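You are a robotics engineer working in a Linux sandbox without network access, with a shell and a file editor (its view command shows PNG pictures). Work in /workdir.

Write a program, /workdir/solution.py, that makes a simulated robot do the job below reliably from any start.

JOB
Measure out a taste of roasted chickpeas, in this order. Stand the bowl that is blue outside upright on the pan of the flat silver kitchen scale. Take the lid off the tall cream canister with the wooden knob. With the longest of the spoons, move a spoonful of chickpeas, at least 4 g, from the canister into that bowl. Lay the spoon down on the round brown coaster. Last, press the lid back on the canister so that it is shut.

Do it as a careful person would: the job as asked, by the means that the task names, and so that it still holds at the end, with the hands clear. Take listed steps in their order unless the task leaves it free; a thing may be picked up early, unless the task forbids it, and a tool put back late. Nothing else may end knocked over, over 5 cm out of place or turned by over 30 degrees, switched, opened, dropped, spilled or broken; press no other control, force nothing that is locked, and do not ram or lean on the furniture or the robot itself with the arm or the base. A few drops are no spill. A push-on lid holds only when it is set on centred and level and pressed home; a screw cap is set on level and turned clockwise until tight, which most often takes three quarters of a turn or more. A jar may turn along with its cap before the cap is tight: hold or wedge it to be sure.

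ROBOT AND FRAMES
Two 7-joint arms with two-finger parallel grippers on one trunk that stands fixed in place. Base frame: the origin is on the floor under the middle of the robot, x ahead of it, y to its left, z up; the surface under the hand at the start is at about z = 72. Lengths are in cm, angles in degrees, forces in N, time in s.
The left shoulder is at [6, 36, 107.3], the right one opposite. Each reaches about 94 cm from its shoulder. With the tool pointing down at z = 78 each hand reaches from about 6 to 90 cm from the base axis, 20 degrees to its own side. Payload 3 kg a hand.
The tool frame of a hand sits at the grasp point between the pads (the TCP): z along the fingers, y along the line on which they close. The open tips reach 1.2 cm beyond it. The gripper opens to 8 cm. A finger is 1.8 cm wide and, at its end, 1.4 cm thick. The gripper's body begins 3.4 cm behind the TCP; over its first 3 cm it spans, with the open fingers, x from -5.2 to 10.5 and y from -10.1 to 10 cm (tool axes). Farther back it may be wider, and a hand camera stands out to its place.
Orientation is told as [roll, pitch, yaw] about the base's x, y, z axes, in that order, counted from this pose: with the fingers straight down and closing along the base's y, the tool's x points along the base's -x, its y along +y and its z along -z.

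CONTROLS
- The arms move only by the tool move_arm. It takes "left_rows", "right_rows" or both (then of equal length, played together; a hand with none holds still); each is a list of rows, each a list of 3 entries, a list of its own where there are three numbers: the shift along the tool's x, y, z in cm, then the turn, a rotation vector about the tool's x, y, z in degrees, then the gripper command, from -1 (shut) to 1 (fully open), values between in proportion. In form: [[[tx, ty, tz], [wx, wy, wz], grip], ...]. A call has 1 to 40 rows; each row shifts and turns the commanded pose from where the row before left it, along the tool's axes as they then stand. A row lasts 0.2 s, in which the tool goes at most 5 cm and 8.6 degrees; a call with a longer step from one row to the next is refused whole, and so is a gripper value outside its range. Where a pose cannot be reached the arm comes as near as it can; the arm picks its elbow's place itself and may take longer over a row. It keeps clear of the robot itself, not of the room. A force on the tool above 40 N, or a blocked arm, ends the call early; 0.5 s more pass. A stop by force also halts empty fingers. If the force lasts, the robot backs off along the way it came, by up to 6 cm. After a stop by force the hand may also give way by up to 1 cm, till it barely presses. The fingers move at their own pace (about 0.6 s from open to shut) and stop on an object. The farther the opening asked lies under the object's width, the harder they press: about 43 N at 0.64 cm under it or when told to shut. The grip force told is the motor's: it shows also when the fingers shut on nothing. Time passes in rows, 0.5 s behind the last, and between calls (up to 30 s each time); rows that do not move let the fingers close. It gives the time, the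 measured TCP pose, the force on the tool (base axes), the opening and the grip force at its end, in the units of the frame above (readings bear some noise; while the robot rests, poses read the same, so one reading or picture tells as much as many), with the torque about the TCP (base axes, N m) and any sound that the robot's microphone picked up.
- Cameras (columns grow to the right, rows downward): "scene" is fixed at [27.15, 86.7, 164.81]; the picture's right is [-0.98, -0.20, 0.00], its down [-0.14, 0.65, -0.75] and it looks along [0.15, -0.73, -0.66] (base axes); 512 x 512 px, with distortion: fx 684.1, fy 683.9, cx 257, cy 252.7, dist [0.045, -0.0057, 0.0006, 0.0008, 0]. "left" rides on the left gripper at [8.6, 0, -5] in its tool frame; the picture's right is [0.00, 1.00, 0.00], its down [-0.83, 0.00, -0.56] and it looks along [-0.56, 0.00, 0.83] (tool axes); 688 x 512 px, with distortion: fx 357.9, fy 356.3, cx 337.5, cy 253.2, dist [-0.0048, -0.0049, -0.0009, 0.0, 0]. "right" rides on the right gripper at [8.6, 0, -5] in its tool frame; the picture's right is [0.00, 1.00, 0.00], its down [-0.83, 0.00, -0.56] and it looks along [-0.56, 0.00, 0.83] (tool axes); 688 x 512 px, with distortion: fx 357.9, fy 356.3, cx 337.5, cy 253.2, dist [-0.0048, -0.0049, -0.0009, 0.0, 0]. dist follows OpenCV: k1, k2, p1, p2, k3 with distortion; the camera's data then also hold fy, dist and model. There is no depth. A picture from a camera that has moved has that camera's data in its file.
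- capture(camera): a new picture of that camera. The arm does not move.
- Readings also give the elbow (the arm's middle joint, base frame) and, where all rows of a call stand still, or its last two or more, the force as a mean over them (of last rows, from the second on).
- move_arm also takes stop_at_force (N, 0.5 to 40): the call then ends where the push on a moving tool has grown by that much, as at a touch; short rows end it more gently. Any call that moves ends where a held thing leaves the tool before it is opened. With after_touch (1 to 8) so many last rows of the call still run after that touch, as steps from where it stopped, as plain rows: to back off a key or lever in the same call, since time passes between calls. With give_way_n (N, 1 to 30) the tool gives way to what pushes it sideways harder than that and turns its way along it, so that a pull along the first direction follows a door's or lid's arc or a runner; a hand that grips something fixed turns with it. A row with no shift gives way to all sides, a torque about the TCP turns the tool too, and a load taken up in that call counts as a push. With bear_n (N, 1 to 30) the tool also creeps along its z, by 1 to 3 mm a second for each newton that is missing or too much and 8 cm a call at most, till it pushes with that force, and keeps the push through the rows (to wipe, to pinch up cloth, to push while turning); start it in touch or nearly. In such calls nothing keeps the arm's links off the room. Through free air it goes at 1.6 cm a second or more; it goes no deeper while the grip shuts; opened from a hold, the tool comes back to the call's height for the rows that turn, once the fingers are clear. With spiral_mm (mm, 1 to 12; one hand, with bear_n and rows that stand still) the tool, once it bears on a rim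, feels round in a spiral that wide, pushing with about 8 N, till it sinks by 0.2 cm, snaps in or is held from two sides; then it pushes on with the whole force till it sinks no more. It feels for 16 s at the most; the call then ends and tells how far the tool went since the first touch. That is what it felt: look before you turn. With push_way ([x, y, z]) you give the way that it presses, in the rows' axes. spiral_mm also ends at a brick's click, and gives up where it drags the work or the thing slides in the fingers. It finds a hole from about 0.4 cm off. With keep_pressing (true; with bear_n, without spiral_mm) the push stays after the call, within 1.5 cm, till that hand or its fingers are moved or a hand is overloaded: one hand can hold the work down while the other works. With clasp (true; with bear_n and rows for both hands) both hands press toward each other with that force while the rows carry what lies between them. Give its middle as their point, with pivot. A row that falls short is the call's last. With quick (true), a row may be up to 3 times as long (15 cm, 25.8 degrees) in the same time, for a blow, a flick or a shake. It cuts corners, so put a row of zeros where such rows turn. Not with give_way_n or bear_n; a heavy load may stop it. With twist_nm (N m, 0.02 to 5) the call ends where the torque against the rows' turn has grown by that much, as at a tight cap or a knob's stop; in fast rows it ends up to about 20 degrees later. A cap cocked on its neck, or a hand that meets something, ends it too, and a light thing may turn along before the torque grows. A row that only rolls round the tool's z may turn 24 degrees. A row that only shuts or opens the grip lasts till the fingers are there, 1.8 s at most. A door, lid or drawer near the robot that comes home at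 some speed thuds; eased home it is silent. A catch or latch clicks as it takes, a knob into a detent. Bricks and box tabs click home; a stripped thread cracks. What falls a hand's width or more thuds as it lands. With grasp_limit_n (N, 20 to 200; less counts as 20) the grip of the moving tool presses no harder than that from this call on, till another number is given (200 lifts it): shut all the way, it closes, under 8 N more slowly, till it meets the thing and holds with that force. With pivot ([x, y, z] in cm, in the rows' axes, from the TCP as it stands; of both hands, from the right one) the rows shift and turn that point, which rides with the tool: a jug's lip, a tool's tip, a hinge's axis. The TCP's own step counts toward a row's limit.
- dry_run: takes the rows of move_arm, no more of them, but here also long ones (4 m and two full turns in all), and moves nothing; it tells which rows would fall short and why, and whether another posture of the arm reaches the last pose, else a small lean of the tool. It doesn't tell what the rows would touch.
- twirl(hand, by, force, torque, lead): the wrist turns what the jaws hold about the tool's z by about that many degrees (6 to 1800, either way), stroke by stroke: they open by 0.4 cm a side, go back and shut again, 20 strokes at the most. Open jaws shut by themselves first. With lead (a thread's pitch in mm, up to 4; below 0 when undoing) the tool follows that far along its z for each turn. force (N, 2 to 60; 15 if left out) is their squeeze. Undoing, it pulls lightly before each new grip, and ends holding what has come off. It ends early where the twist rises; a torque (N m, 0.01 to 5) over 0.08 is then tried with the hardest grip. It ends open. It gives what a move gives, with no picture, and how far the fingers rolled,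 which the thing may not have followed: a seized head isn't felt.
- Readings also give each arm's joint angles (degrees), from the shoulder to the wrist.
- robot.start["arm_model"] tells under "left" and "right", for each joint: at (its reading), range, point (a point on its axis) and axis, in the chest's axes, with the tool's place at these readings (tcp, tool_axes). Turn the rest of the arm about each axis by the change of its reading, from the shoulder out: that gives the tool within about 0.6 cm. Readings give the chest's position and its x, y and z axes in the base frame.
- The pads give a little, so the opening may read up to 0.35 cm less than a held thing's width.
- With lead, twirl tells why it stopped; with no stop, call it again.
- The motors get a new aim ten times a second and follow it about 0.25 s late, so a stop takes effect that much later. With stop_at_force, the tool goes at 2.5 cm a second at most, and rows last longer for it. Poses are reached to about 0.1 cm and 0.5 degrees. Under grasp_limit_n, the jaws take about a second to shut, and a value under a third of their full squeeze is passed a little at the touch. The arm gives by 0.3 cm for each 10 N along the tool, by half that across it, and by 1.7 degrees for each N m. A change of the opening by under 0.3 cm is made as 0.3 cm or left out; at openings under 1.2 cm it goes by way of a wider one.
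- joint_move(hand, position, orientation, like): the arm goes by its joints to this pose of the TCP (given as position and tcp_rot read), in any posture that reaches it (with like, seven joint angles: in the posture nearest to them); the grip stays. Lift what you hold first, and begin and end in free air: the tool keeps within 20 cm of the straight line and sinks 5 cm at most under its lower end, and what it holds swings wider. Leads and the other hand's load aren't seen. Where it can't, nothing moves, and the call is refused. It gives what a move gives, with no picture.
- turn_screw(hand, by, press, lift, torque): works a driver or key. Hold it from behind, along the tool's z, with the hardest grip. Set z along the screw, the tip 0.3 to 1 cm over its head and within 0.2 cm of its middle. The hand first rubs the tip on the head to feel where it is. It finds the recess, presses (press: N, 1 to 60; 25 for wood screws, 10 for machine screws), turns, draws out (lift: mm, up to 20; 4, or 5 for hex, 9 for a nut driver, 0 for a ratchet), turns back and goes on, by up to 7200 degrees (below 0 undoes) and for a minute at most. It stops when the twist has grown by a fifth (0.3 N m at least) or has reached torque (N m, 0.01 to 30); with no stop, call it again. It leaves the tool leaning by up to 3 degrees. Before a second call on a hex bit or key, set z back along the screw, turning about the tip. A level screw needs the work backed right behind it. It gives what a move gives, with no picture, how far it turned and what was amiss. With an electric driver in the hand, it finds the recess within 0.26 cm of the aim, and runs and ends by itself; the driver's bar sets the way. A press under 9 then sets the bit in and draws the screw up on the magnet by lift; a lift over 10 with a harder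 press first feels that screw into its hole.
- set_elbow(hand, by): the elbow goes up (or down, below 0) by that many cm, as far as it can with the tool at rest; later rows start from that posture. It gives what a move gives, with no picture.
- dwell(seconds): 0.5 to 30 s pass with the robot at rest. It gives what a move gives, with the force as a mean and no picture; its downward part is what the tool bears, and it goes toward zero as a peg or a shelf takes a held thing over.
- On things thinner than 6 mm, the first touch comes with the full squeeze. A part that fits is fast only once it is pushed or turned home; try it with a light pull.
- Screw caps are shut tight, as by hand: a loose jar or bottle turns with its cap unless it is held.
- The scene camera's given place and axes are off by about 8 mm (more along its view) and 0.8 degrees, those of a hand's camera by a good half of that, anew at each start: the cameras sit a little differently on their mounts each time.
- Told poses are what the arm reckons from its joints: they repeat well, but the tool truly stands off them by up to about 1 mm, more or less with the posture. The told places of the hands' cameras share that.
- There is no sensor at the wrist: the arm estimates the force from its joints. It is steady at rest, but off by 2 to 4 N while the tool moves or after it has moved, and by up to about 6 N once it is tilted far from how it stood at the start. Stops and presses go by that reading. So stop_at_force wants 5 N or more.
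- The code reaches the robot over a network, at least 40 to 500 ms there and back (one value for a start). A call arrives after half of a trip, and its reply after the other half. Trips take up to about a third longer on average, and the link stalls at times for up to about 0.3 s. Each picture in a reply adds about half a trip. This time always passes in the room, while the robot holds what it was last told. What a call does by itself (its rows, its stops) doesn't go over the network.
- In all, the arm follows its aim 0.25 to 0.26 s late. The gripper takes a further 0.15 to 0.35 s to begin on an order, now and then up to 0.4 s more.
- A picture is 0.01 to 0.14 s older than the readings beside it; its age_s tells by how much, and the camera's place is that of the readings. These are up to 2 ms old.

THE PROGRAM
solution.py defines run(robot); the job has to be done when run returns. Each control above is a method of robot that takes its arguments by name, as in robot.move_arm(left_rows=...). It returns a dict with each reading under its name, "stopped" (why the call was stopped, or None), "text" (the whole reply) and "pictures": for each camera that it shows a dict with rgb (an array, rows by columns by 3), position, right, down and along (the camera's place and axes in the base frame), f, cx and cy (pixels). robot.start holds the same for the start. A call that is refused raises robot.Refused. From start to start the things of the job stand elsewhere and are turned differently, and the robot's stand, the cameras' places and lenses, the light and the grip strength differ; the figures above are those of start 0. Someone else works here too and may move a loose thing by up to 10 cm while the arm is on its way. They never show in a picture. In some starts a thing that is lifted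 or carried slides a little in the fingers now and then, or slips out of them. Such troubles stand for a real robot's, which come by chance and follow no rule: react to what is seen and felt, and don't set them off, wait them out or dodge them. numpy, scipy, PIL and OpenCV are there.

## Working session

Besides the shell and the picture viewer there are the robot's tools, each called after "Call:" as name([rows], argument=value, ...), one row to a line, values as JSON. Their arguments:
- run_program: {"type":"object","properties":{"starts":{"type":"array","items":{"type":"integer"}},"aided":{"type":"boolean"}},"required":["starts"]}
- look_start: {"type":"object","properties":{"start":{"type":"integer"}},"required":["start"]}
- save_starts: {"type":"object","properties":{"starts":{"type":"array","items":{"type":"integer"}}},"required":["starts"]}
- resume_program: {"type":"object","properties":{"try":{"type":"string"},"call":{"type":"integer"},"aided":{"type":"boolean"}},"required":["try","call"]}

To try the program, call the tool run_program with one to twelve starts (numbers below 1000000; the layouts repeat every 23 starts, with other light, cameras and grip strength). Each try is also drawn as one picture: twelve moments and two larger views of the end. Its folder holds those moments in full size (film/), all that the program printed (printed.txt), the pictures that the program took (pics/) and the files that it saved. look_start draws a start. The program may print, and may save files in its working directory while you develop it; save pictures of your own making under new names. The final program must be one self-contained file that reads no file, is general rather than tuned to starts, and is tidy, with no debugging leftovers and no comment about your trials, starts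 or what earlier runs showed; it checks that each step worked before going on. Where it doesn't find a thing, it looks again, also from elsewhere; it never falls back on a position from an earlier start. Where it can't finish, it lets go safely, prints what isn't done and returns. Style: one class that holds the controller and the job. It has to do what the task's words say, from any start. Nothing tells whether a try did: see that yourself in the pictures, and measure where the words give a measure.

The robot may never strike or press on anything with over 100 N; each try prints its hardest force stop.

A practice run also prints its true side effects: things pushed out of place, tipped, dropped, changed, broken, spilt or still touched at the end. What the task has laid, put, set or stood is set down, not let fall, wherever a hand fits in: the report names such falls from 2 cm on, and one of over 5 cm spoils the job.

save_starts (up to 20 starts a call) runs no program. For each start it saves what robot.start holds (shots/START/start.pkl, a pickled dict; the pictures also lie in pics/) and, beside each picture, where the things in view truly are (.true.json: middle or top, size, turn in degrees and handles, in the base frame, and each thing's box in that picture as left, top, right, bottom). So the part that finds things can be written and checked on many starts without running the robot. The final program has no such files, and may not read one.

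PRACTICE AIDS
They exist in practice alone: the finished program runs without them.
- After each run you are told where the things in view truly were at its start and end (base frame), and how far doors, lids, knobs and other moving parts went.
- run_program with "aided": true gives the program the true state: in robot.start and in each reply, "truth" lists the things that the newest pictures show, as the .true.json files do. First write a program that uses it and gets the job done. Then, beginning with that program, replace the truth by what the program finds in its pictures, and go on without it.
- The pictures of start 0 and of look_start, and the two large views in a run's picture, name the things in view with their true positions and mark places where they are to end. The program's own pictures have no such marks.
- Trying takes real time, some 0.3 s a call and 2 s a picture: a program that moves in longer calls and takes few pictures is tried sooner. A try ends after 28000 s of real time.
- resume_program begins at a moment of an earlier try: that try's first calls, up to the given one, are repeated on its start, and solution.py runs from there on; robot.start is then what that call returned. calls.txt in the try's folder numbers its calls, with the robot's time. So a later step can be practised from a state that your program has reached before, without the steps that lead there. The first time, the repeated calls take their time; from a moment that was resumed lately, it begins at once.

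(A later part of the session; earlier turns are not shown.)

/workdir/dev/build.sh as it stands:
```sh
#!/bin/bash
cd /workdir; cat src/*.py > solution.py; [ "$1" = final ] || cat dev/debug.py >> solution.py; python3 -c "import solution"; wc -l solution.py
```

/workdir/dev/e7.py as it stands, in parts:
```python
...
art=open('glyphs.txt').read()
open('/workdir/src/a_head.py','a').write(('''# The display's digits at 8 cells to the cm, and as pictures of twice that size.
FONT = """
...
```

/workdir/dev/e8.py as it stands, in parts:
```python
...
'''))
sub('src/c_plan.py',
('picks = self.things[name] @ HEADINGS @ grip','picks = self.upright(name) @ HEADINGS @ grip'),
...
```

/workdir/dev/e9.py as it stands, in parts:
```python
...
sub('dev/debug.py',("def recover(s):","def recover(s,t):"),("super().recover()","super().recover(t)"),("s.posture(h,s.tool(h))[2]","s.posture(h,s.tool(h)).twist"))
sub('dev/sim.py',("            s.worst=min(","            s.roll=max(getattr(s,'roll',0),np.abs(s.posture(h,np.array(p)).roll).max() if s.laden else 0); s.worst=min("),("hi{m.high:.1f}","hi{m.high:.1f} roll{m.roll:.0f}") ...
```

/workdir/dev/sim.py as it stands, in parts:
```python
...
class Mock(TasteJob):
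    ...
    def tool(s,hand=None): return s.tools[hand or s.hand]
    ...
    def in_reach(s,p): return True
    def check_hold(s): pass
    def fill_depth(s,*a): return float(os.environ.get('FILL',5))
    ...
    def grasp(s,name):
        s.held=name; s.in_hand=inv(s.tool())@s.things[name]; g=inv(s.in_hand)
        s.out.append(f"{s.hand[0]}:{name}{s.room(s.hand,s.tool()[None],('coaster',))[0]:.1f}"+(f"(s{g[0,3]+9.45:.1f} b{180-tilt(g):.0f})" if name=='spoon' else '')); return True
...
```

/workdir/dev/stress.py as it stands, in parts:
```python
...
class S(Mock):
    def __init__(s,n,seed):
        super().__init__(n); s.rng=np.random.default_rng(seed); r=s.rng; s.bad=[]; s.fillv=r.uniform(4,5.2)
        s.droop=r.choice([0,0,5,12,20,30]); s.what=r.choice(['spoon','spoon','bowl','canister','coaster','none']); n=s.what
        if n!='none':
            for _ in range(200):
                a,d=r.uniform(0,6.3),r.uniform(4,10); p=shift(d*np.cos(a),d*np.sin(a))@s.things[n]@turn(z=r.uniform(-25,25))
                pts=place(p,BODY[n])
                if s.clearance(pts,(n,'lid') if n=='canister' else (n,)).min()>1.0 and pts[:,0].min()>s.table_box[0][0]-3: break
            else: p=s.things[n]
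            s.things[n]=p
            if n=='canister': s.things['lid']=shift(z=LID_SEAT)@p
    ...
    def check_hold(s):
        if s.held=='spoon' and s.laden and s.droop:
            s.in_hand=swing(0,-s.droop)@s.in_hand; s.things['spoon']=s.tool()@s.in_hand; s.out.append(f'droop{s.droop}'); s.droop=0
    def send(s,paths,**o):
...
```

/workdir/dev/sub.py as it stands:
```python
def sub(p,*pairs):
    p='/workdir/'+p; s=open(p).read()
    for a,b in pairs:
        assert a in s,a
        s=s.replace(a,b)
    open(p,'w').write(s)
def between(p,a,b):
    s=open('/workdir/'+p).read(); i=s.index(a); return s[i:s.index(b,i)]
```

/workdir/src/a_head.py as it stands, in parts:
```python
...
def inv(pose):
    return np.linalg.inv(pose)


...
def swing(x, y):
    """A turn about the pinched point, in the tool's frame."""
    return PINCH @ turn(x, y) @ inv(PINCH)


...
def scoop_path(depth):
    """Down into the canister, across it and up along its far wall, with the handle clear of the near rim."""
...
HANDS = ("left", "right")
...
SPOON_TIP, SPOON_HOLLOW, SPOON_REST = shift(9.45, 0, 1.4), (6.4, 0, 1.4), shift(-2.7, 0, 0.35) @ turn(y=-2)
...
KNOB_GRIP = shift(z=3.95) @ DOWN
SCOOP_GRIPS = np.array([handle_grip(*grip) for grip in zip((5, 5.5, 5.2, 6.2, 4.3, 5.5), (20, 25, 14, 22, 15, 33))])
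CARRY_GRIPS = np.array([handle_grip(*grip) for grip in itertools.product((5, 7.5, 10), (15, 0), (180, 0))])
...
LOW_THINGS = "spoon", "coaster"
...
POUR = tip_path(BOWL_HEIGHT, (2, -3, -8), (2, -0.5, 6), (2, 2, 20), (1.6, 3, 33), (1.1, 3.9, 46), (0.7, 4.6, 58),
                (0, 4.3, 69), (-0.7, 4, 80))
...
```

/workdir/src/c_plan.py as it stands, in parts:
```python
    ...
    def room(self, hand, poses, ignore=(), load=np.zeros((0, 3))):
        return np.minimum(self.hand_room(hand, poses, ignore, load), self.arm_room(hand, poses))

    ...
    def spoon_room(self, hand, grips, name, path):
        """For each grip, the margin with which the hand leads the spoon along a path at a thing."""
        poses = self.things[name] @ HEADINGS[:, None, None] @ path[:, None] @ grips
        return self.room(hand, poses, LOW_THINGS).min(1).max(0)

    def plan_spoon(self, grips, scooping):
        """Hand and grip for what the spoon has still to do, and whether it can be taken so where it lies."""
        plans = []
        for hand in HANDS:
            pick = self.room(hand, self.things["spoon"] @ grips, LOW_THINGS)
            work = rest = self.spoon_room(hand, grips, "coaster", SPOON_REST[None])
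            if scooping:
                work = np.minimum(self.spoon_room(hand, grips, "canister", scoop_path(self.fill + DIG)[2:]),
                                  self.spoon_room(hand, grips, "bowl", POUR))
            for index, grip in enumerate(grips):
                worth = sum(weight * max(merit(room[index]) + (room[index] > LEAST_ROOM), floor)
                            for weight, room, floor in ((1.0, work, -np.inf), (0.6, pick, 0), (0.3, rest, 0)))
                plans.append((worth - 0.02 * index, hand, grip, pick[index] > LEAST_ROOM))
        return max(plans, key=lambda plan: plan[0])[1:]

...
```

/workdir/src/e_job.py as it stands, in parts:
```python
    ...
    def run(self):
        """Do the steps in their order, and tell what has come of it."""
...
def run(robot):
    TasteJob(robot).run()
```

```bash
cd /workdir/dev; python3 t44.py; grep -h " fill " ../runs/03[23]_*/log.txt | awk '{print $NF}' | sort -n | tr '\n' ' '
```

```text
grip  canister(depth 6.9,7.3,7.8) bowl | model room canister, bowl
(5, 8) [0.1 0.  0. ] 1.9 | -1.1 0.8
(5, 14) [0.6 0.2 0.1] 2.6 | -0.0 1.5
(5, 20) [1.4 1.1 0.5] 2.9 | 1.1 2.3
(5, 26) [1.5 1.3 1.1] 2.9 | 1.4 3.2
(5, 33) [1.6 1.4 1.2] 2.9 | 1.5 3.2
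(5.5, 8) [0. 0. 0.] 1.4 | -1.0 0.3
(5.5, 14) [0.2 0.  0. ] 2.1 | -0.4 1.0
(5.5, 20) [1.1 0.7 0.1] 2.5 | 0.7 1.8
(5.5, 26) [1.1 1.  0.8] 2.5 | 1.0 2.7
(5.5, 33) [1.2 1.1 0.9] 2.5 | 1.1 2.8
(6.2, 8) [0. 0. 0.] 0.8 | -1.5 -0.4
(6.2, 14) [0. 0. 0.] 1.4 | -0.4 0.3
(6.2, 20) [0.6 0.3 0. ] 1.8 | 0.4 1.1
(6.2, 26) [0.7 0.6 0.5] 1.9 | 0.5 2.0
(6.2, 33) [0.8 0.7 0.6] 1.9 | 0.6 2.2
(6.8, 8) [0. 0. 0.] 0.3 | -1.3 -1.0
(6.8, 14) [0.1 0.  0. ] 0.9 | -0.8 -0.3
(6.8, 20) [0.3 0.  0. ] 1.4 | -0.0 0.5
(6.8, 26) [0.5 0.4 0.3] 1.4 | 0.1 1.5
(6.8, 33) [0.5 0.4 0.3] 1.5 | 0.1 1.7
(7.5, 8) [0. 0. 0.] 0.2 | -0.9 -1.7
(7.5, 14) [0. 0. 0.] 0.2 | -0.6 -1.0
(7.5, 20) [0.1 0.  0. ] 0.7 | -0.5 -0.1
(7.5, 26) [0.2 0.1 0.1] 1.0 | -0.4 0.8
(7.5, 33) [0.1 0.  0. ] 1.1 | -0.4 1.2
(8.2, 8) [0. 0. 0.] 0.1 | -1.3 -2.4
(8.2, 14) [0. 0. 0.] 0.1 | -1.1 -1.7
(8.2, 20) [0. 0. 0.] 0.1 | -1.0 -0.8
(8.2, 26) [0. 0. 0.] 0.6 | -0.9 0.1
(8.2, 33) [0. 0. 0.] 0.7 | -0.9 0.9
4.5 4.5 4.6 4.6 4.7 4.8 4.8 4.9 4.9 4.9 5.0 5.0 
```

```bash
cd /workdir/dev; python3 - <<'EOF'
from sub import *
sub('src/a_head.py',("zip((5, 5.5, 5.2, 6.2, 4.3, 5.5), (20, 25, 14, 22, 15, 33))","zip((6.2, 5.8, 6.2, 5, 4.3), (26, 22, 32, 20, 15))"))
sub('src/c_plan.py',("return self.room(hand, poses, LOW_THINGS).min(1).max(0)","return self.room(hand, poses, (name, *LOW_THINGS)).min(1).max(0)"),
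 ("plans.append((worth - 0.02 * index,","plans.append((worth - 0.07 * index,"))
sub('dev/sim.py',("def check_hold(s): pass","def check_hold(s): return 0.0"),("s.held=name; s.in_hand=inv(s.tool())@s.things[name];","s.held=name; s.droop=0.0; s.in_hand=inv(s.tool())@s.things[name];"))
sub('dev/stress.py',("s.droop=r.choice([0,0,5,12,20,30])","s.sag=r.choice([0,0,5,12,20,45])"),
("""s.laden and s.droop:
            s.in_hand=swing(0,-s.droop)@s.in_hand; s.things['spoon']=s.tool()@s.in_hand; s.out.append(f'droop{s.droop}'); s.droop=0""",
"""s.laden and s.sag:
            s.in_hand=swing(0,-s.sag)@s.in_hand; s.things['spoon']=s.tool()@s.in_hand; s.out.append(f'droop{s.sag}'); s.droop-=s.sag; a,s.sag=s.sag,0; return a
        return 0.0"""))
EOF
./build.sh final; python3 sim.py 2>&1 | grep -v '^Done' | cut -c1-230
```

```text
1421 solution.py
0 r:bowl7.9 h-15/4.8 r:lid1.3 put(42,15)c7.0 r:spoon1.4(s6.2 b26) h-60/6.8 h-60/1.9 h-15/2.9 r:lid5.0 h0/8.5 | 198s cpu1 arm0.2 hi3.6 roll59
1 l:bowl5.2 h-105/5.1 l:lid1.3 put(53,18)c6.4 r:spoon3.4(s6.2 b26) h-60/8.0 h-60/1.9 h15/1.2 r:lid6.3 h-30/7.2 | 195s cpu1 arm1.2 hi3.6 roll53
2 l:bowl5.0 h-75/7.1 l:lid1.3 put(62,15)c7.7 r:spoon5.5(s6.2 b26) h-45/6.7 h-60/1.9 put(50,-2)c4.9 l:spoon2.5(s6.2 b26) h15/3.5 l:lid4.5 h-15/5.6 | 232s cpu1 arm0.2 hi3.6 roll53
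3 l:bowl5.2 h-90/5.7 l:lid1.3 put(66,20)c8.7 l:spoon2.3(s6.2 b26) h45/5.7 h30/1.9 h0/2.2 l:lid4.8 h15/7.2 | 200s cpu1 arm1.7 hi3.6 roll50
4 r:bowl6.9 h-15/5.7 r:lid1.3 put(51,7)c7.5 r:spoon0.1(s6.2 b32) h-60/3.5 h-75/1.8 put(73,4)c4.8 l:spoon3.0(s6.2 b26) h0/2.8 r:lid5.1 h0/4.3 | 233s cpu1 arm0.8 hi3.6 roll53
5 l:bowl4.7 h-90/5.7 l:lid1.3 put(34,20)c5.0 l:spoon1.1(s6.2 b26) h60/7.4 h45/1.9 h30/3.5 r:lid5.1 h-30/6.9 | 201s cpu1 arm0.0 hi3.6 roll62
6 l:bowl5.6 h90/4.6 l:lid1.3 put(64,14)c6.5 r:spoon0.6(s6.2 b26) h-60/6.2 h-75/1.9 put(50,-0)c5.2 l:spoon2.5(s6.2 b26) h15/4.1 l:lid5.1 h-15/6.7 | 233s cpu1 arm0.3 hi3.6 roll60
7 l:bowl5.1 h-75/5.1 l:lid1.3 put(63,16)c8.8 l:spoon5.1(s6.2 b26) h45/5.8 h30/1.9 h15/3.0 l:lid4.7 h15/8.4 | 193s cpu1 arm1.7 hi3.6 roll51
8 l:bowl4.1 h30/6.6 l:lid1.3 put(69,-3)c7.9 l:spoon0.8(s6.2 b26) h75/6.0 h45/1.9 h75/3.1 l:lid5.2 h15/5.6 | 195s cpu1 arm1.7 hi3.6 roll63
9 l:bowl5.9 h-90/5.6 l:lid1.3 put(53,8)c4.5 r:spoon2.0(s6.2 b26) h-75/7.3 h-60/1.9 h0/3.4 r:lid5.4 h-15/7.5 | 194s cpu1 arm1.6 hi3.6 roll54
10 l:bowl4.6 h-105/5.6 l:lid1.3 put(60,17)c8.2 l:spoon4.4(s6.2 b26) h60/6.0 h45/1.9 h30/4.3 l:lid4.1 h45/7.5 | 197s cpu1 arm1.6 hi3.6 roll63
11 l:bowl4.6 h30/6.9 l:lid1.3 put(67,-8)c6.9 l:spoon3.3(s6.2 b26) h60/7.6 h45/1.9 h-75/0.9 l:lid3.9 h-75/6.6 | 199s cpu1 arm1.7 hi3.6 roll62
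12 l:bowl4.7 h-60/5.6 l:lid1.3 put(61,15)c7.7 l:spoon3.3(s6.2 b26) h45/7.2 h45/1.9 h-75/1.7 l:lid3.8 h-45/7.1 | 196s cpu1 arm1.7 hi3.6 roll63
13 l:bowl5.8 h60/6.0 l:lid1.3 put(52,12)c11.9 r:spoon2.1(s6.2 b26) h-60/3.8 h-60/1.9 h0/1.7 r:lid5.5 h-15/5.5 | 199s cpu1 arm0.1 hi3.6 roll61
14 l:bowl5.2 h-90/6.0 l:lid1.3 put(56,12)c12.6 l:spoon1.8(s10.0 b0) put(36,12)c6.9 r:spoon3.2(s6.2 b26) h-60/6.0 h-60/1.9 h-15/3.5 r:lid6.5 h15/6.2 | 220s cpu1 arm0.0 hi3.6 roll53
15 l:bowl5.2 h-75/5.1 l:lid1.3 put(58,-1)c2.5 r:spoon3.4(s6.2 b26) h-60/8.0 h-60/1.9 h-30/3.3 l:lid3.0 h30/3.0 | 203s cpu1 arm1.5 hi3.6 roll53
16 l:bowl4.8 h-105/5.6 l:lid1.3 put(63,14)c6.5 l:spoon1.9(s5.8 b22) h45/6.4 h45/1.7 h-15/2.9 l:lid4.8 h15/7.7 | 187s cpu1 arm1.6 hi3.6 roll66
17 l:bowl6.5 h60/6.5 r:lid1.3 put(43,13)c10.0 r:spoon2.6(s6.2 b26) h-60/4.6 h-60/1.9 h-15/5.2 r:lid4.8 h0/6.0 | 204s cpu1 arm1.7 hi3.6 roll59
18 r:bowl6.9 h-30/4.8 r:lid1.3 put(56,11)c3.4 r:spoon2.3(s6.2 b26) h-60/7.7 h-60/1.9 h75/3.1 l:lid3.8 h0/8.0 | 203s cpu1 arm1.7 hi3.6 roll59
19 l:bowl3.5 h-15/6.9 l:lid1.3 put(57,15)c5.4 l:spoon0.6(s6.2 b26) h60/7.8 h30/1.9 h30/3.4 l:lid3.7 h0/7.2 | 194s cpu1 arm1.7 hi3.6 roll51
20 l:bowl3.9 h-45/3.6 l:lid1.3 put(68,9)c8.7 r:spoon3.5(s6.2 b26) h-75/6.7 h-60/1.9 h90/0.7 l:lid6.1 h15/6.9 | 207s cpu1 arm1.6 hi3.6 roll59
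21 l:bowl4.6 h30/5.9 l:lid1.3 put(56,-6)c3.2 r:spoon4.7(s6.2 b26) h-60/8.1 h-60/1.9 h-30/4.9 r:lid3.6 h0/8.6 | 199s cpu1 arm1.4 hi3.6 roll59
22 l:bowl5.0 h-105/5.6 l:lid1.3 put(60,15)c7.5 l:spoon2.5(s5.8 b22) h45/5.2 h45/1.7 h-75/2.0 l:lid4.3 h-30/6.9 | 196s cpu1 arm1.5 hi3.6 roll66
```

```bash
cd /workdir; grep -c "force on the tool" runs/036_start142/log.txt; grep "stop_at_force': 10" runs/036_start142/log.txt | grep -c "force on the tool"; grep "look.*canister" runs/036_start142/log.txt | cut -c1-120
```

```text
14
0
[15 119s] look p06 canister True ['0.88/149'] moved=0.44 err=[-0.37, -0.11, 0.05] tilt=0/0
[48 179s] look p18 canister True ['0.83/106'] moved=0.03 err=[-0.37, -0.14, 0.05] tilt=0/0
[94 266s] look p34 canister True ['0.94/188'] moved=0.03 err=[-0.36, -0.12, 0.05] tilt=0/0
[125 324s] look p45 canister True ['0.94/179'] moved=0.01 err=[-0.35, -0.12, 0.05] tilt=0/0
[156 381s] look p56 canister True ['0.92/192'] moved=0.01 err=[-0.36, -0.11, 0.05] tilt=0/0
[192 453s] look p69 canister True ['0.88/145'] moved=0.04 err=[-0.35, -0.15, 0.05] tilt=0/0
[223 511s] look p80 canister True ['0.86/116'] moved=0.04 err=[-0.36, -0.12, 0.05] tilt=0/0
[259 584s] look p93 canister True ['0.92/183'] moved=0.02 err=[-0.35, -0.1, 0.05] tilt=0/0
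[295 654s] look p106 canister True ['0.90/168'] moved=0.02 err=[-0.35, -0.13, 0.05] tilt=0/0
```

```bash
cd /workdir/dev; python3 - <<'EOF'
from sub import *
sub('src/a_head.py',("zip((6.2, 5.8, 6.2, 5, 4.3), (26, 22, 32, 20, 15))","zip((6.2, 5.7, 5, 6.5, 4.3), (24, 21, 20, 30, 15))"))
EOF
./build.sh final; (python3 stress.py 0 46 > s0.txt 2>&1 &) ; python3 sim.py 2>&1 | grep -v '^Done' | grep -o -E '^[0-9]+|[lr]:spoon[^)]*\)|FAIL.*|Trouble.*' | tr '\n' ' '; timeout 500 python3 stress.py 46 92 > s1.txt 2>&1; cat s0.txt s1.txt | cut -c1-250
```

```text
1421 solution.py
0 r:spoon1.5(s6.5 b30) 1 r:spoon3.2(s6.2 b24) 2 r:spoon5.6(s6.2 b24) l:spoon2.7(s6.2 b24) 3 l:spoon2.0(s6.2 b24) 4 r:spoon0.7(s6.2 b24) l:spoon3.0(s6.2 b24) 5 l:spoon1.2(s6.2 b24) 6 r:spoon0.7(s6.2 b24) l:spoon3.0(s6.2 b24) 7 l:spoon5.4(s6.2 b24) 8 l:spoon1.0(s6.2 b24) 9 r:spoon2.0(s6.2 b24) 10 l:spoon4.6(s6.2 b24) 11 l:spoon2.9(s6.2 b24) 12 l:spoon3.0(s6.2 b24) 13 r:spoon2.1(s6.2 b24) 14 l:spoon1.8(s10.0 b0) r:spoon3.4(s6.2 b24) 15 r:spoon3.1(s6.2 b24) 16 l:spoon2.1(s6.2 b24) 17 r:spoon2.5(s6.2 b24) 18 r:spoon2.6(s6.2 b24) 19 l:spoon0.6(s6.2 b24) 20 r:spoon3.2(s6.2 b24) 21 r:spoon4.4(s6.2 b24) 22 l:spoon2.8(s6.2 b24) 4 4 canister [] Done, with 9 g of chickpe ['reach-1:scoop', 'reach-6:pour/hover'] 
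Counter({True: 46})
86 17 spoon ['drag-3.1'] Done, with 9 g of chickpe [] 
Counter({True: 46})
```

```bash
cd /workdir/dev; cat > t45.py <<'EOF'
from sim import *
class M(Mock):
    def plan_spoon(s,grips,scooping):
        r=super().plan_spoon(grips,scooping)
        if scooping and s.held!='lid' and not getattr(s,'said',0):
            s.said=1
            for h in HANDS:
                print(h,'pick',s.room(h,s.things['spoon']@grips,LOW_THINGS).round(1),'can',s.spoon_room(h,grips,'canister',scoop_path(7.3)[2:]).round(1),'bowl',s.spoon_room(h,grips,'bowl',POUR).round(1),'rest',s.spoon_room(h,grips,'coaster',SPOON_REST[None]).round(1))
        return r
for n in map(int,sys.argv[1:]):
    m=M(n); m.run(); print(n,m.out)
EOF
python3 t45.py 0 4 20
```

```text
left pick [2.1 2.1 1.9 1.9 2.1] can [6.4 6.2 6.2 7.  5.8] bowl [ 0.3  0.1  0.1  0.7 -0.2] rest [2.4 2.7 2.7 2.9 3. ]
right pick [0.8 0.2 0.3 1.9 2.1] can [7.8 7.8 7.8 8.  7.6] bowl [2.5 2.3 2.6 2.8 2.3] rest [3. 3. 3. 3. 3.]
Done, with 9 g of chickpeas in the bowl.
0 ['r:bowl7.9', 'h-15/4.8', 'r:lid1.3', 'put(42,15)c7.0', 'r:spoon1.5(s6.5 b30)', 'h-60/6.4', 'h-60/1.6', 'h-15/2.9', 'r:lid5.0', 'h0/8.5']
left pick [0.9 0.9 1.  0.9 1. ] can [-7.8 -7.9 -7.9 -7.4 -7.8] bowl [-4.  -4.2 -4.2 -3.5 -4.5] rest [3.3 3.5 3.6 3.2 4. ]
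right pick [0.9 0.9 1.  0.9 1. ] can [3.1 2.9 2.9 3.6 2.5] bowl [2.7 2.6 3.  3.5 2.1] rest [-0.7 -0.7 -0.3 -0.1 -0.7]
Done, with 9 g of chickpeas in the bowl.
4 ['r:bowl6.9', 'h-15/5.7', 'r:lid1.3', 'put(63,7)c7.1', 'r:spoon0.7(s6.2 b24)', 'h-60/3.0', 'h-75/1.6', 'put(51,-1)c4.7', 'l:spoon3.0(s6.2 b24)', 'h0/3.1', 'r:lid5.8', 'h15/4.3']
left pick [2.2 1.8 1.8 3.1 1.4] can [4.8 4.5 4.5 5.6 4. ] bowl [ 0.3  0.1  0.1  0.7 -0.2] rest [1.2 0.9 0.8 1.2 0.3]
right pick [3.2 2.9 2.8 4.1 2.3] can [7.  7.1 7.2 7.  7.1] bowl [2.5 2.3 2.6 2.8 2.3] rest [ 1.3  1.4  1.7 -0.1  1.8]
Done, with 9 g of chickpeas in the bowl.
20 ['l:bowl3.9', 'h-45/3.6', 'l:lid1.3', 'put(68,9)c8.7', 'r:spoon3.2(s6.2 b24)', 'h-60/6.9', 'h-60/1.6', 'h90/1.3', 'l:lid6.1', 'h15/6.9']
```

```bash
cd /workdir/dev; python3 - <<'EOF'
from sub import *
sub('src/c_plan.py',("worth - 0.07 * index","worth - 0.1 * index"))
EOF
./build.sh final; python3 sim.py 2>&1 | grep -v '^Done' | grep -o -E '^[0-9]+|[lr]:spoon[^)]*\)|FAIL.*|Trouble.*' | tr '\n' ' '; awk 'length>120' ../solution.py | wc -l; ./build.sh
```

```text
1421 solution.py
0 r:spoon0.9(s6.2 b24) 1 r:spoon3.2(s6.2 b24) 2 r:spoon5.6(s6.2 b24) l:spoon2.7(s6.2 b24) 3 l:spoon2.0(s6.2 b24) 4 r:spoon0.7(s6.2 b24) l:spoon3.0(s6.2 b24) 5 l:spoon1.2(s6.2 b24) 6 r:spoon0.7(s6.2 b24) l:spoon4.4(s6.2 b24) 7 l:spoon5.4(s6.2 b24) 8 l:spoon1.0(s6.2 b24) 9 r:spoon2.0(s6.2 b24) 10 l:spoon4.6(s6.2 b24) 11 l:spoon2.9(s6.2 b24) 12 l:spoon3.0(s6.2 b24) 13 r:spoon2.1(s6.2 b24) 14 l:spoon1.8(s10.0 b0) r:spoon3.4(s6.2 b24) 15 r:spoon3.1(s6.2 b24) 16 l:spoon2.1(s6.2 b24) 17 r:spoon2.5(s6.2 b24) 18 r:spoon2.6(s6.2 b24) 19 l:spoon0.6(s6.2 b24) 20 r:spoon3.2(s6.2 b24) 21 r:spoon4.4(s6.2 b24) 22 l:spoon2.8(s6.2 b24) 0
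1506 solution.py
```

Call:
run_program(starts=[141,142,143,126,116,113], aided=true)

```text
start 141: the program ran to its end; ended at 660 s after 312 calls; force stops 0; side effects: none; picture: runs/037_start141/film.png
truly, at the start (base frame, cm): rinsing bowl middle [41.6, 25.0, 75.4], turned -88.0 degrees; kitchen scale pan top [50.8, -16.0, 73.8], turned -90.0 degrees; chickpea canister middle [69.9, 0.7, 78.7], turned -59.0 degrees; spoon middle [48.3, 6.2, 72.9], turned -64.0 degrees; coaster middle [90.6, 12.2, 72.3], turned -1.0 degrees; kitchen scale middle [49.0, -16.0, 72.9], turned -90.0 degrees; lid middle [69.9, 0.7, 86.3], turned -59.0 degrees; kitchen scale tare button middle [40.4, -21.5, 73.9], slid to -0.0 (shut 0.0, open 0.2); saucer middle [67.5, -25.5, 72.9], turned -90.0 degrees; mug middle [71.4, 43.2, 84.4], turned -114.0 degrees; teaspoon middle [78.0, -26.0, 72.7], turned 93.0 degrees; saucer middle [67.5, -42.0, 72.9], turned -90.0 degrees; teaspoon middle [82.0, -26.0, 72.7], turned 86.0 degrees; mug middle [78.3, 42.5, 84.4], turned -128.0 degrees
truly, at the end (base frame, cm): rinsing bowl middle [55.0, -12.3, 77.2], turned 146.0 degrees; kitchen scale pan top [50.8, -16.1, 73.8], turned -90.0 degrees; chickpea canister middle [69.9, 0.6, 78.7], turned -59.0 degrees; spoon middle [51.4, -17.6, 80.0], turned 33.0 degrees; coaster middle [90.6, 12.2, 72.3], turned -1.0 degrees
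truly, parts that move: kitchen scale tare button slides from 0 (shut) to 2 (open) mm: -0 at the start, -0 to -0 on the way, -0 at the end
Trouble: the bowl slipped out of the fingers.
Trouble: the bowl slipped out of the fingers.
Trouble: the bowl slipped out of the fingers.
Trouble: the bowl slipped out of the fingers.
Trouble: the spoon slipped out of the fingers.
Trouble: the spoon slipped out of the fingers.
Trouble: the spoon is not to be seen.
Trouble: the spoon is not to be seen.
Trouble: the spoon is not to be seen.
Trouble: the spoon is not to be seen.
Trouble: the spoon is not to be seen.
Trouble: the spoon is not to be seen.
Not done: lay the spoon on the coaster, leave the bowl on the scale, press the lid on.
['bowl moved 7@15', 333.0, 'fill 4.6', 'upturned False', 'spoon moved 8@224', nan, 387.0, 'drag', 'spoon moved 3@238', 'drag', 'drag']

start 142: the program ran to its end; ended at 261 s after 157 calls; force stops 0; side effects: none; picture: runs/037_start142/film.png
truly, at the start (base frame, cm): rinsing bowl middle [51.8, 9.2, 75.4], turned -4.0 degrees; kitchen scale pan top [55.8, -26.0, 73.8], turned -90.0 degrees; chickpea canister middle [78.2, -12.6, 78.7], turned 170.0 degrees; spoon middle [50.6, -9.4, 72.9], turned 22.0 degrees; coaster middle [86.9, 9.1, 72.3], turned 16.0 degrees; kitchen scale tare button middle [45.4, -31.5, 73.9], slid to -0.0 (shut 0.0, open 0.2); kitchen scale middle [54.0, -26.0, 72.9], turned -90.0 degrees; mug middle [76.4, 33.2, 84.4], turned -114.0 degrees; mug middle [83.3, 32.5, 84.4], turned -128.0 degrees; paper napkin middle [77.5, 44.9, 81.2], its own corners [[70.7, 51.6, 83.7], [70.4, 38.0, 83.4], [85.4, 38.1, 80.8], [85.4, 51.7, 80.8]], 100% lying open; paper napkin middle [77.5, 44.9, 81.0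], its own corners [[70.7, 51.7, 83.5], [70.4, 38.1, 83.2], [85.4, 38.2, 80.7], [85.4, 51.8, 80.7]], 98% lying open; paper napkin middle [77.5, 44.9, 80.9], its own corners [[70.6, 51.6, 83.3], [70.4, 38.1, 83.1], [85.4, 38.1, 80.6], [85.4, 51.7, 80.6]], 100% lying open; paper napkin middle [77.5, 44.9, 80.8], its own corners [[70.6, 51.7, 83.2], [70.4, 38.1, 82.9], [85.4, 38.2, 80.5], [85.4, 51.8, 80.5]], 97% lying open; saucer middle [72.5, -35.5, 72.9], turned -90.0 degrees; lid middle [78.2, -12.6, 86.3], turned 170.0 degrees; tea cup middle [92.2, 33.1, 83.6], turned -97.0 degrees
truly, at the end (base frame, cm): rinsing bowl middle [55.7, -27.5, 77.2], turned -19.0 degrees; kitchen scale pan top [55.8, -26.0, 73.8], turned -90.0 degrees; chickpea canister middle [78.2, -12.5, 78.7], turned 170.0 degrees; spoon middle [84.2, 8.3, 73.2], turned 15.0 degrees; coaster middle [86.9, 9.1, 72.3], turned 16.0 degrees
truly, parts that move: kitchen scale tare button slides from 0 (shut) to 2 (open) mm: -0 at the start, -0 to -0 on the way, -0 at the end
Done, with 10 g of chickpeas in the bowl.
['bowl moved 6@17', 333.0, 'fill 4.6', 343.0]

start 143: the program ran to its end; ended at 315 s after 165 calls; force stops 0; side effects: none; picture: runs/037_start143/film.png
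truly, at the start (base frame, cm): rinsing bowl middle [39.4, 27.0, 75.4], turned -80.0 degrees; kitchen scale pan top [45.8, -16.0, 73.8], turned -90.0 degrees; chickpea canister middle [67.8, 3.5, 78.7], turned -111.0 degrees; spoon middle [36.8, 6.0, 72.9], turned 38.0 degrees; coaster middle [58.8, 17.7, 72.3], turned -11.0 degrees; lid middle [67.8, 3.5, 86.3], turned -111.0 degrees; mug middle [66.4, 43.2, 84.4], turned -114.0 degrees; saucer middle [62.5, -25.5, 72.9], turned -90.0 degrees; teaspoon middle [73.0, -26.0, 72.7], turned 93.0 degrees; teaspoon middle [77.0, -26.0, 72.7], turned 86.0 degrees; sugar bowl lid middle [90.0, -22.5, 79.6], turned -90.0 degrees; mug middle [73.3, 42.5, 84.4], turned -128.0 degrees; milk jug middle [83.0, -35.0, 77.0], turned 60.0 degrees; paper napkin middle [67.5, 54.9, 81.2], its own corners [[60.7, 61.6, 83.7], [60.4, 48.0, 83.4], [75.4, 48.1, 80.8], [75.4, 61.7, 80.8]], 100% lying open; sugar bowl middle [90.0, -22.5, 75.2], turned -90.0 degrees; paper napkin middle [67.5, 54.9, 81.0], its own corners [[60.7, 61.7, 83.5], [60.4, 48.1, 83.2], [75.4, 48.2, 80.7], [75.4, 61.8, 80.7]], 98% lying open
truly, at the end (base frame, cm): rinsing bowl middle [45.8, -15.7, 77.2], turned -155.0 degrees; kitchen scale pan top [45.8, -16.0, 73.8], turned -90.0 degrees; chickpea canister middle [67.9, 3.6, 78.7], turned -111.0 degrees; spoon middle [56.2, 16.2, 73.2], turned 31.0 degrees; coaster middle [58.8, 17.7, 72.3], turned -10.0 degrees
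truly, parts that move: kitchen scale tare button slides from 0 (shut) to 2 (open) mm: -0 at the start, -0 to -0 on the way, -0 at the end
Trouble: the spoon slipped out of the fingers.
Done, with 12 g of chickpeas in the bowl.
['bowl moved 9@17', 333.0, 'fill 4.9', 'upturned False', 345.0]

start 126: the program ran to its end; ended at 236 s after 136 calls; force stops 1, the hardest at 40 N; side effects: none; picture: runs/037_start126/film.png
truly, at the start (base frame, cm): rinsing bowl middle [38.4, 25.9, 75.4], turned -87.0 degrees; kitchen scale pan top [45.8, -16.0, 73.8], turned -90.0 degrees; chickpea canister middle [67.7, 10.1, 78.7], turned -160.0 degrees; spoon middle [36.9, 11.2, 72.9], turned -10.0 degrees; coaster middle [84.8, 9.6, 72.3], turned -64.0 degrees; mug middle [66.4, 43.2, 84.4], turned -114.0 degrees; kitchen scale middle [44.0, -16.0, 72.9], turned -90.0 degrees; lid middle [67.7, 10.1, 86.3], turned -160.0 degrees; kitchen scale tare button middle [35.4, -21.5, 73.9], slid to -0.0 (shut 0.0, open 0.2); mug middle [73.3, 42.5, 84.4], turned -128.0 degrees; paper napkin middle [67.5, 54.9, 81.2], its own corners [[60.7, 61.6, 83.7], [60.4, 48.1, 83.4], [75.4, 48.1, 80.8], [75.4, 61.7, 80.8]], 100% lying open; paper napkin middle [67.5, 55.0, 81.0], its own corners [[60.7, 61.7, 83.5], [60.4, 48.1, 83.2], [75.4, 48.2, 80.7], [75.4, 61.8, 80.7]], 98% lying open; paper napkin middle [67.5, 54.9, 80.9], its own corners [[60.6, 61.6, 83.3], [60.4, 48.1, 83.1], [75.4, 48.1, 80.6], [75.4, 61.7, 80.6]], 100% lying open
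truly, at the end (base frame, cm): rinsing bowl middle [45.6, -16.1, 77.2], turned -60.0 degrees; kitchen scale pan top [45.8, -16.0, 73.8], turned -90.0 degrees; chickpea canister middle [67.8, 10.3, 78.7], turned -160.0 degrees; spoon middle [84.1, 12.6, 73.2], turned -75.0 degrees; coaster middle [84.8, 9.4, 72.3], turned -64.0 degrees
truly, parts that move: kitchen scale tare button slides from 0 (shut) to 2 (open) mm: -0 at the start, -0 to -0 on the way, -0 at the end
Done, with 11 g of chickpeas in the bowl.
[333.0, 'fill 4.4', 344.0]

start 116: the program ran to its end; ended at 364 s after 199 calls; force stops 0; side effects: spilled 5 ml or g; dessert spoon was dropped, not set down; something was spilt; spoon was let fall 9 cm into its place; picture: runs/037_start116/film.png
truly, at the start (base frame, cm): rinsing bowl middle [38.5, 17.4, 75.4], turned 91.0 degrees; kitchen scale pan top [50.8, -21.0, 73.8], turned -90.0 degrees; chickpea canister middle [66.4, -3.8, 78.7], turned -56.0 degrees; spoon middle [44.7, 4.8, 72.9], turned -4.0 degrees; coaster middle [77.6, 17.9, 72.3], turned 10.0 degrees; lid middle [66.4, -3.8, 86.3], turned -56.0 degrees; mug middle [71.4, 38.2, 84.4], turned -114.0 degrees; mug middle [78.3, 37.5, 84.4], turned -128.0 degrees; kitchen scale middle [49.0, -21.0, 72.9], turned -90.0 degrees; paper napkin middle [72.5, 49.9, 81.2], its own corners [[65.7, 56.6, 83.7], [65.4, 43.1, 83.4], [80.4, 43.1, 80.8], [80.4, 56.7, 80.8]], 100% lying open; paper napkin middle [72.5, 50.0, 81.0], its own corners [[65.7, 56.7, 83.5], [65.4, 43.1, 83.2], [80.4, 43.2, 80.7], [80.4, 56.8, 80.7]], 98% lying open; paper napkin middle [72.5, 49.9, 80.9], its own corners [[65.6, 56.6, 83.3], [65.4, 43.1, 83.1], [80.4, 43.1, 80.6], [80.4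, 56.7, 80.6]], 100% lying open; paper napkin middle [72.5, 50.0, 80.8], its own corners [[65.6, 56.7, 83.2], [65.4, 43.1, 82.9], [80.4, 43.2, 80.5], [80.4, 56.8, 80.5]], 97% lying open; saucer middle [67.5, -30.5, 72.9], turned -90.0 degrees; tea cup middle [87.2, 38.1, 83.6], turned -97.0 degrees; kitchen scale tare button middle [40.4, -26.5, 73.9], slid to -0.0 (shut 0.0, open 0.2)
truly, at the end (base frame, cm): rinsing bowl middle [51.0, -20.8, 77.2], turned -2.0 degrees; kitchen scale pan top [50.8, -21.0, 73.8], turned -90.0 degrees; chickpea canister middle [66.5, -3.8, 78.7], turned -56.0 degrees; spoon middle [66.1, 16.7, 72.9], turned -35.0 degrees; coaster middle [80.3, 21.5, 72.3], turned 21.0 degrees
truly, parts that move: kitchen scale tare button slides from 0 (shut) to 2 (open) mm: -0 at the start, -0 to -0 on the way, -0 at the end
Trouble: the spoon slipped out of the fingers.
Trouble: the spoon could not be grasped.
Trouble: the left hand stopped short: out of reach.
Trouble: the spoon could not be grasped.
Trouble: the left hand stopped short: out of reach.
Trouble: the spoon could not be grasped.
Not done: lay the spoon on the coaster, leave the bowl on the scale, press the lid on.
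['bowl moved 5@17', 333.0, 'fill 5.1', nan, 338.0, 'spoon moved 17@131', 'spoon moved 19@134', 'leaning']

start 113: the program ran to its end; ended at 399 s after 205 calls; force stops 0; side effects: spilled 10 ml or g; something was spilt; picture: runs/037_start113/film.png
truly, at the start (base frame, cm): rinsing bowl middle [36.9, 11.5, 75.4], turned -2.0 degrees; kitchen scale pan top [45.8, -26.0, 73.8], turned -90.0 degrees; chickpea canister middle [70.2, -7.1, 78.7], turned 125.0 degrees; spoon middle [39.7, -6.6, 72.9], turned -39.0 degrees; coaster middle [57.1, 10.5, 72.3], turned -167.0 degrees; lid middle [70.2, -7.1, 86.3], turned 125.0 degrees; mug middle [66.4, 33.2, 84.4], turned -114.0 degrees; kitchen scale middle [44.0, -26.0, 72.9], turned -90.0 degrees; saucer middle [62.5, -35.5, 72.9], turned -90.0 degrees; kitchen scale tare button middle [35.4, -31.5, 73.9], slid to -0.0 (shut 0.0, open 0.2); mug middle [73.3, 32.5, 84.4], turned -128.0 degrees; teaspoon middle [73.0, -36.0, 72.7], turned 93.0 degrees; paper napkin middle [67.5, 44.9, 81.2], its own corners [[60.7, 51.6, 83.7], [60.4, 38.0, 83.4], [75.4, 38.1, 80.8], [75.4, 51.7, 80.8]], 100% lying open; paper napkin middle [67.5, 44.9, 81.0], its own corners [[60.7, 51.7, 83.5], [60.4, 38.1, 83.2], [75.4, 38.2, 80.7], [75.4, 51.8, 80.7]], 98% lying open; paper napkin middle [67.5, 44.9, 80.9], its own corners [[60.6, 51.6, 83.3], [60.4, 38.1, 83.1], [75.4, 38.1, 80.6], [75.4, 51.7, 80.6]], 100% lying open; teaspoon middle [77.0, -36.0, 72.7], turned 86.0 degrees
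truly, at the end (base frame, cm): rinsing bowl middle [45.7, -26.2, 77.2], turned 70.0 degrees; kitchen scale pan top [45.8, -26.0, 73.8], turned -90.0 degrees; chickpea canister middle [70.3, -7.1, 78.7], turned 125.0 degrees; spoon middle [54.6, 11.9, 73.2], turned -30.0 degrees; coaster middle [57.1, 10.5, 72.3], turned -167.0 degrees
truly, parts that move: kitchen scale tare button slides from 0 (shut) to 2 (open) mm: -0 at the start, -0 to -0 on the way, -0 at the end
Trouble: the bowl slipped out of the fingers.
Done, with 12 g of chickpeas in the bowl.
[333.0, 'fill 4.9', nan, 334.0, 345.0]
```

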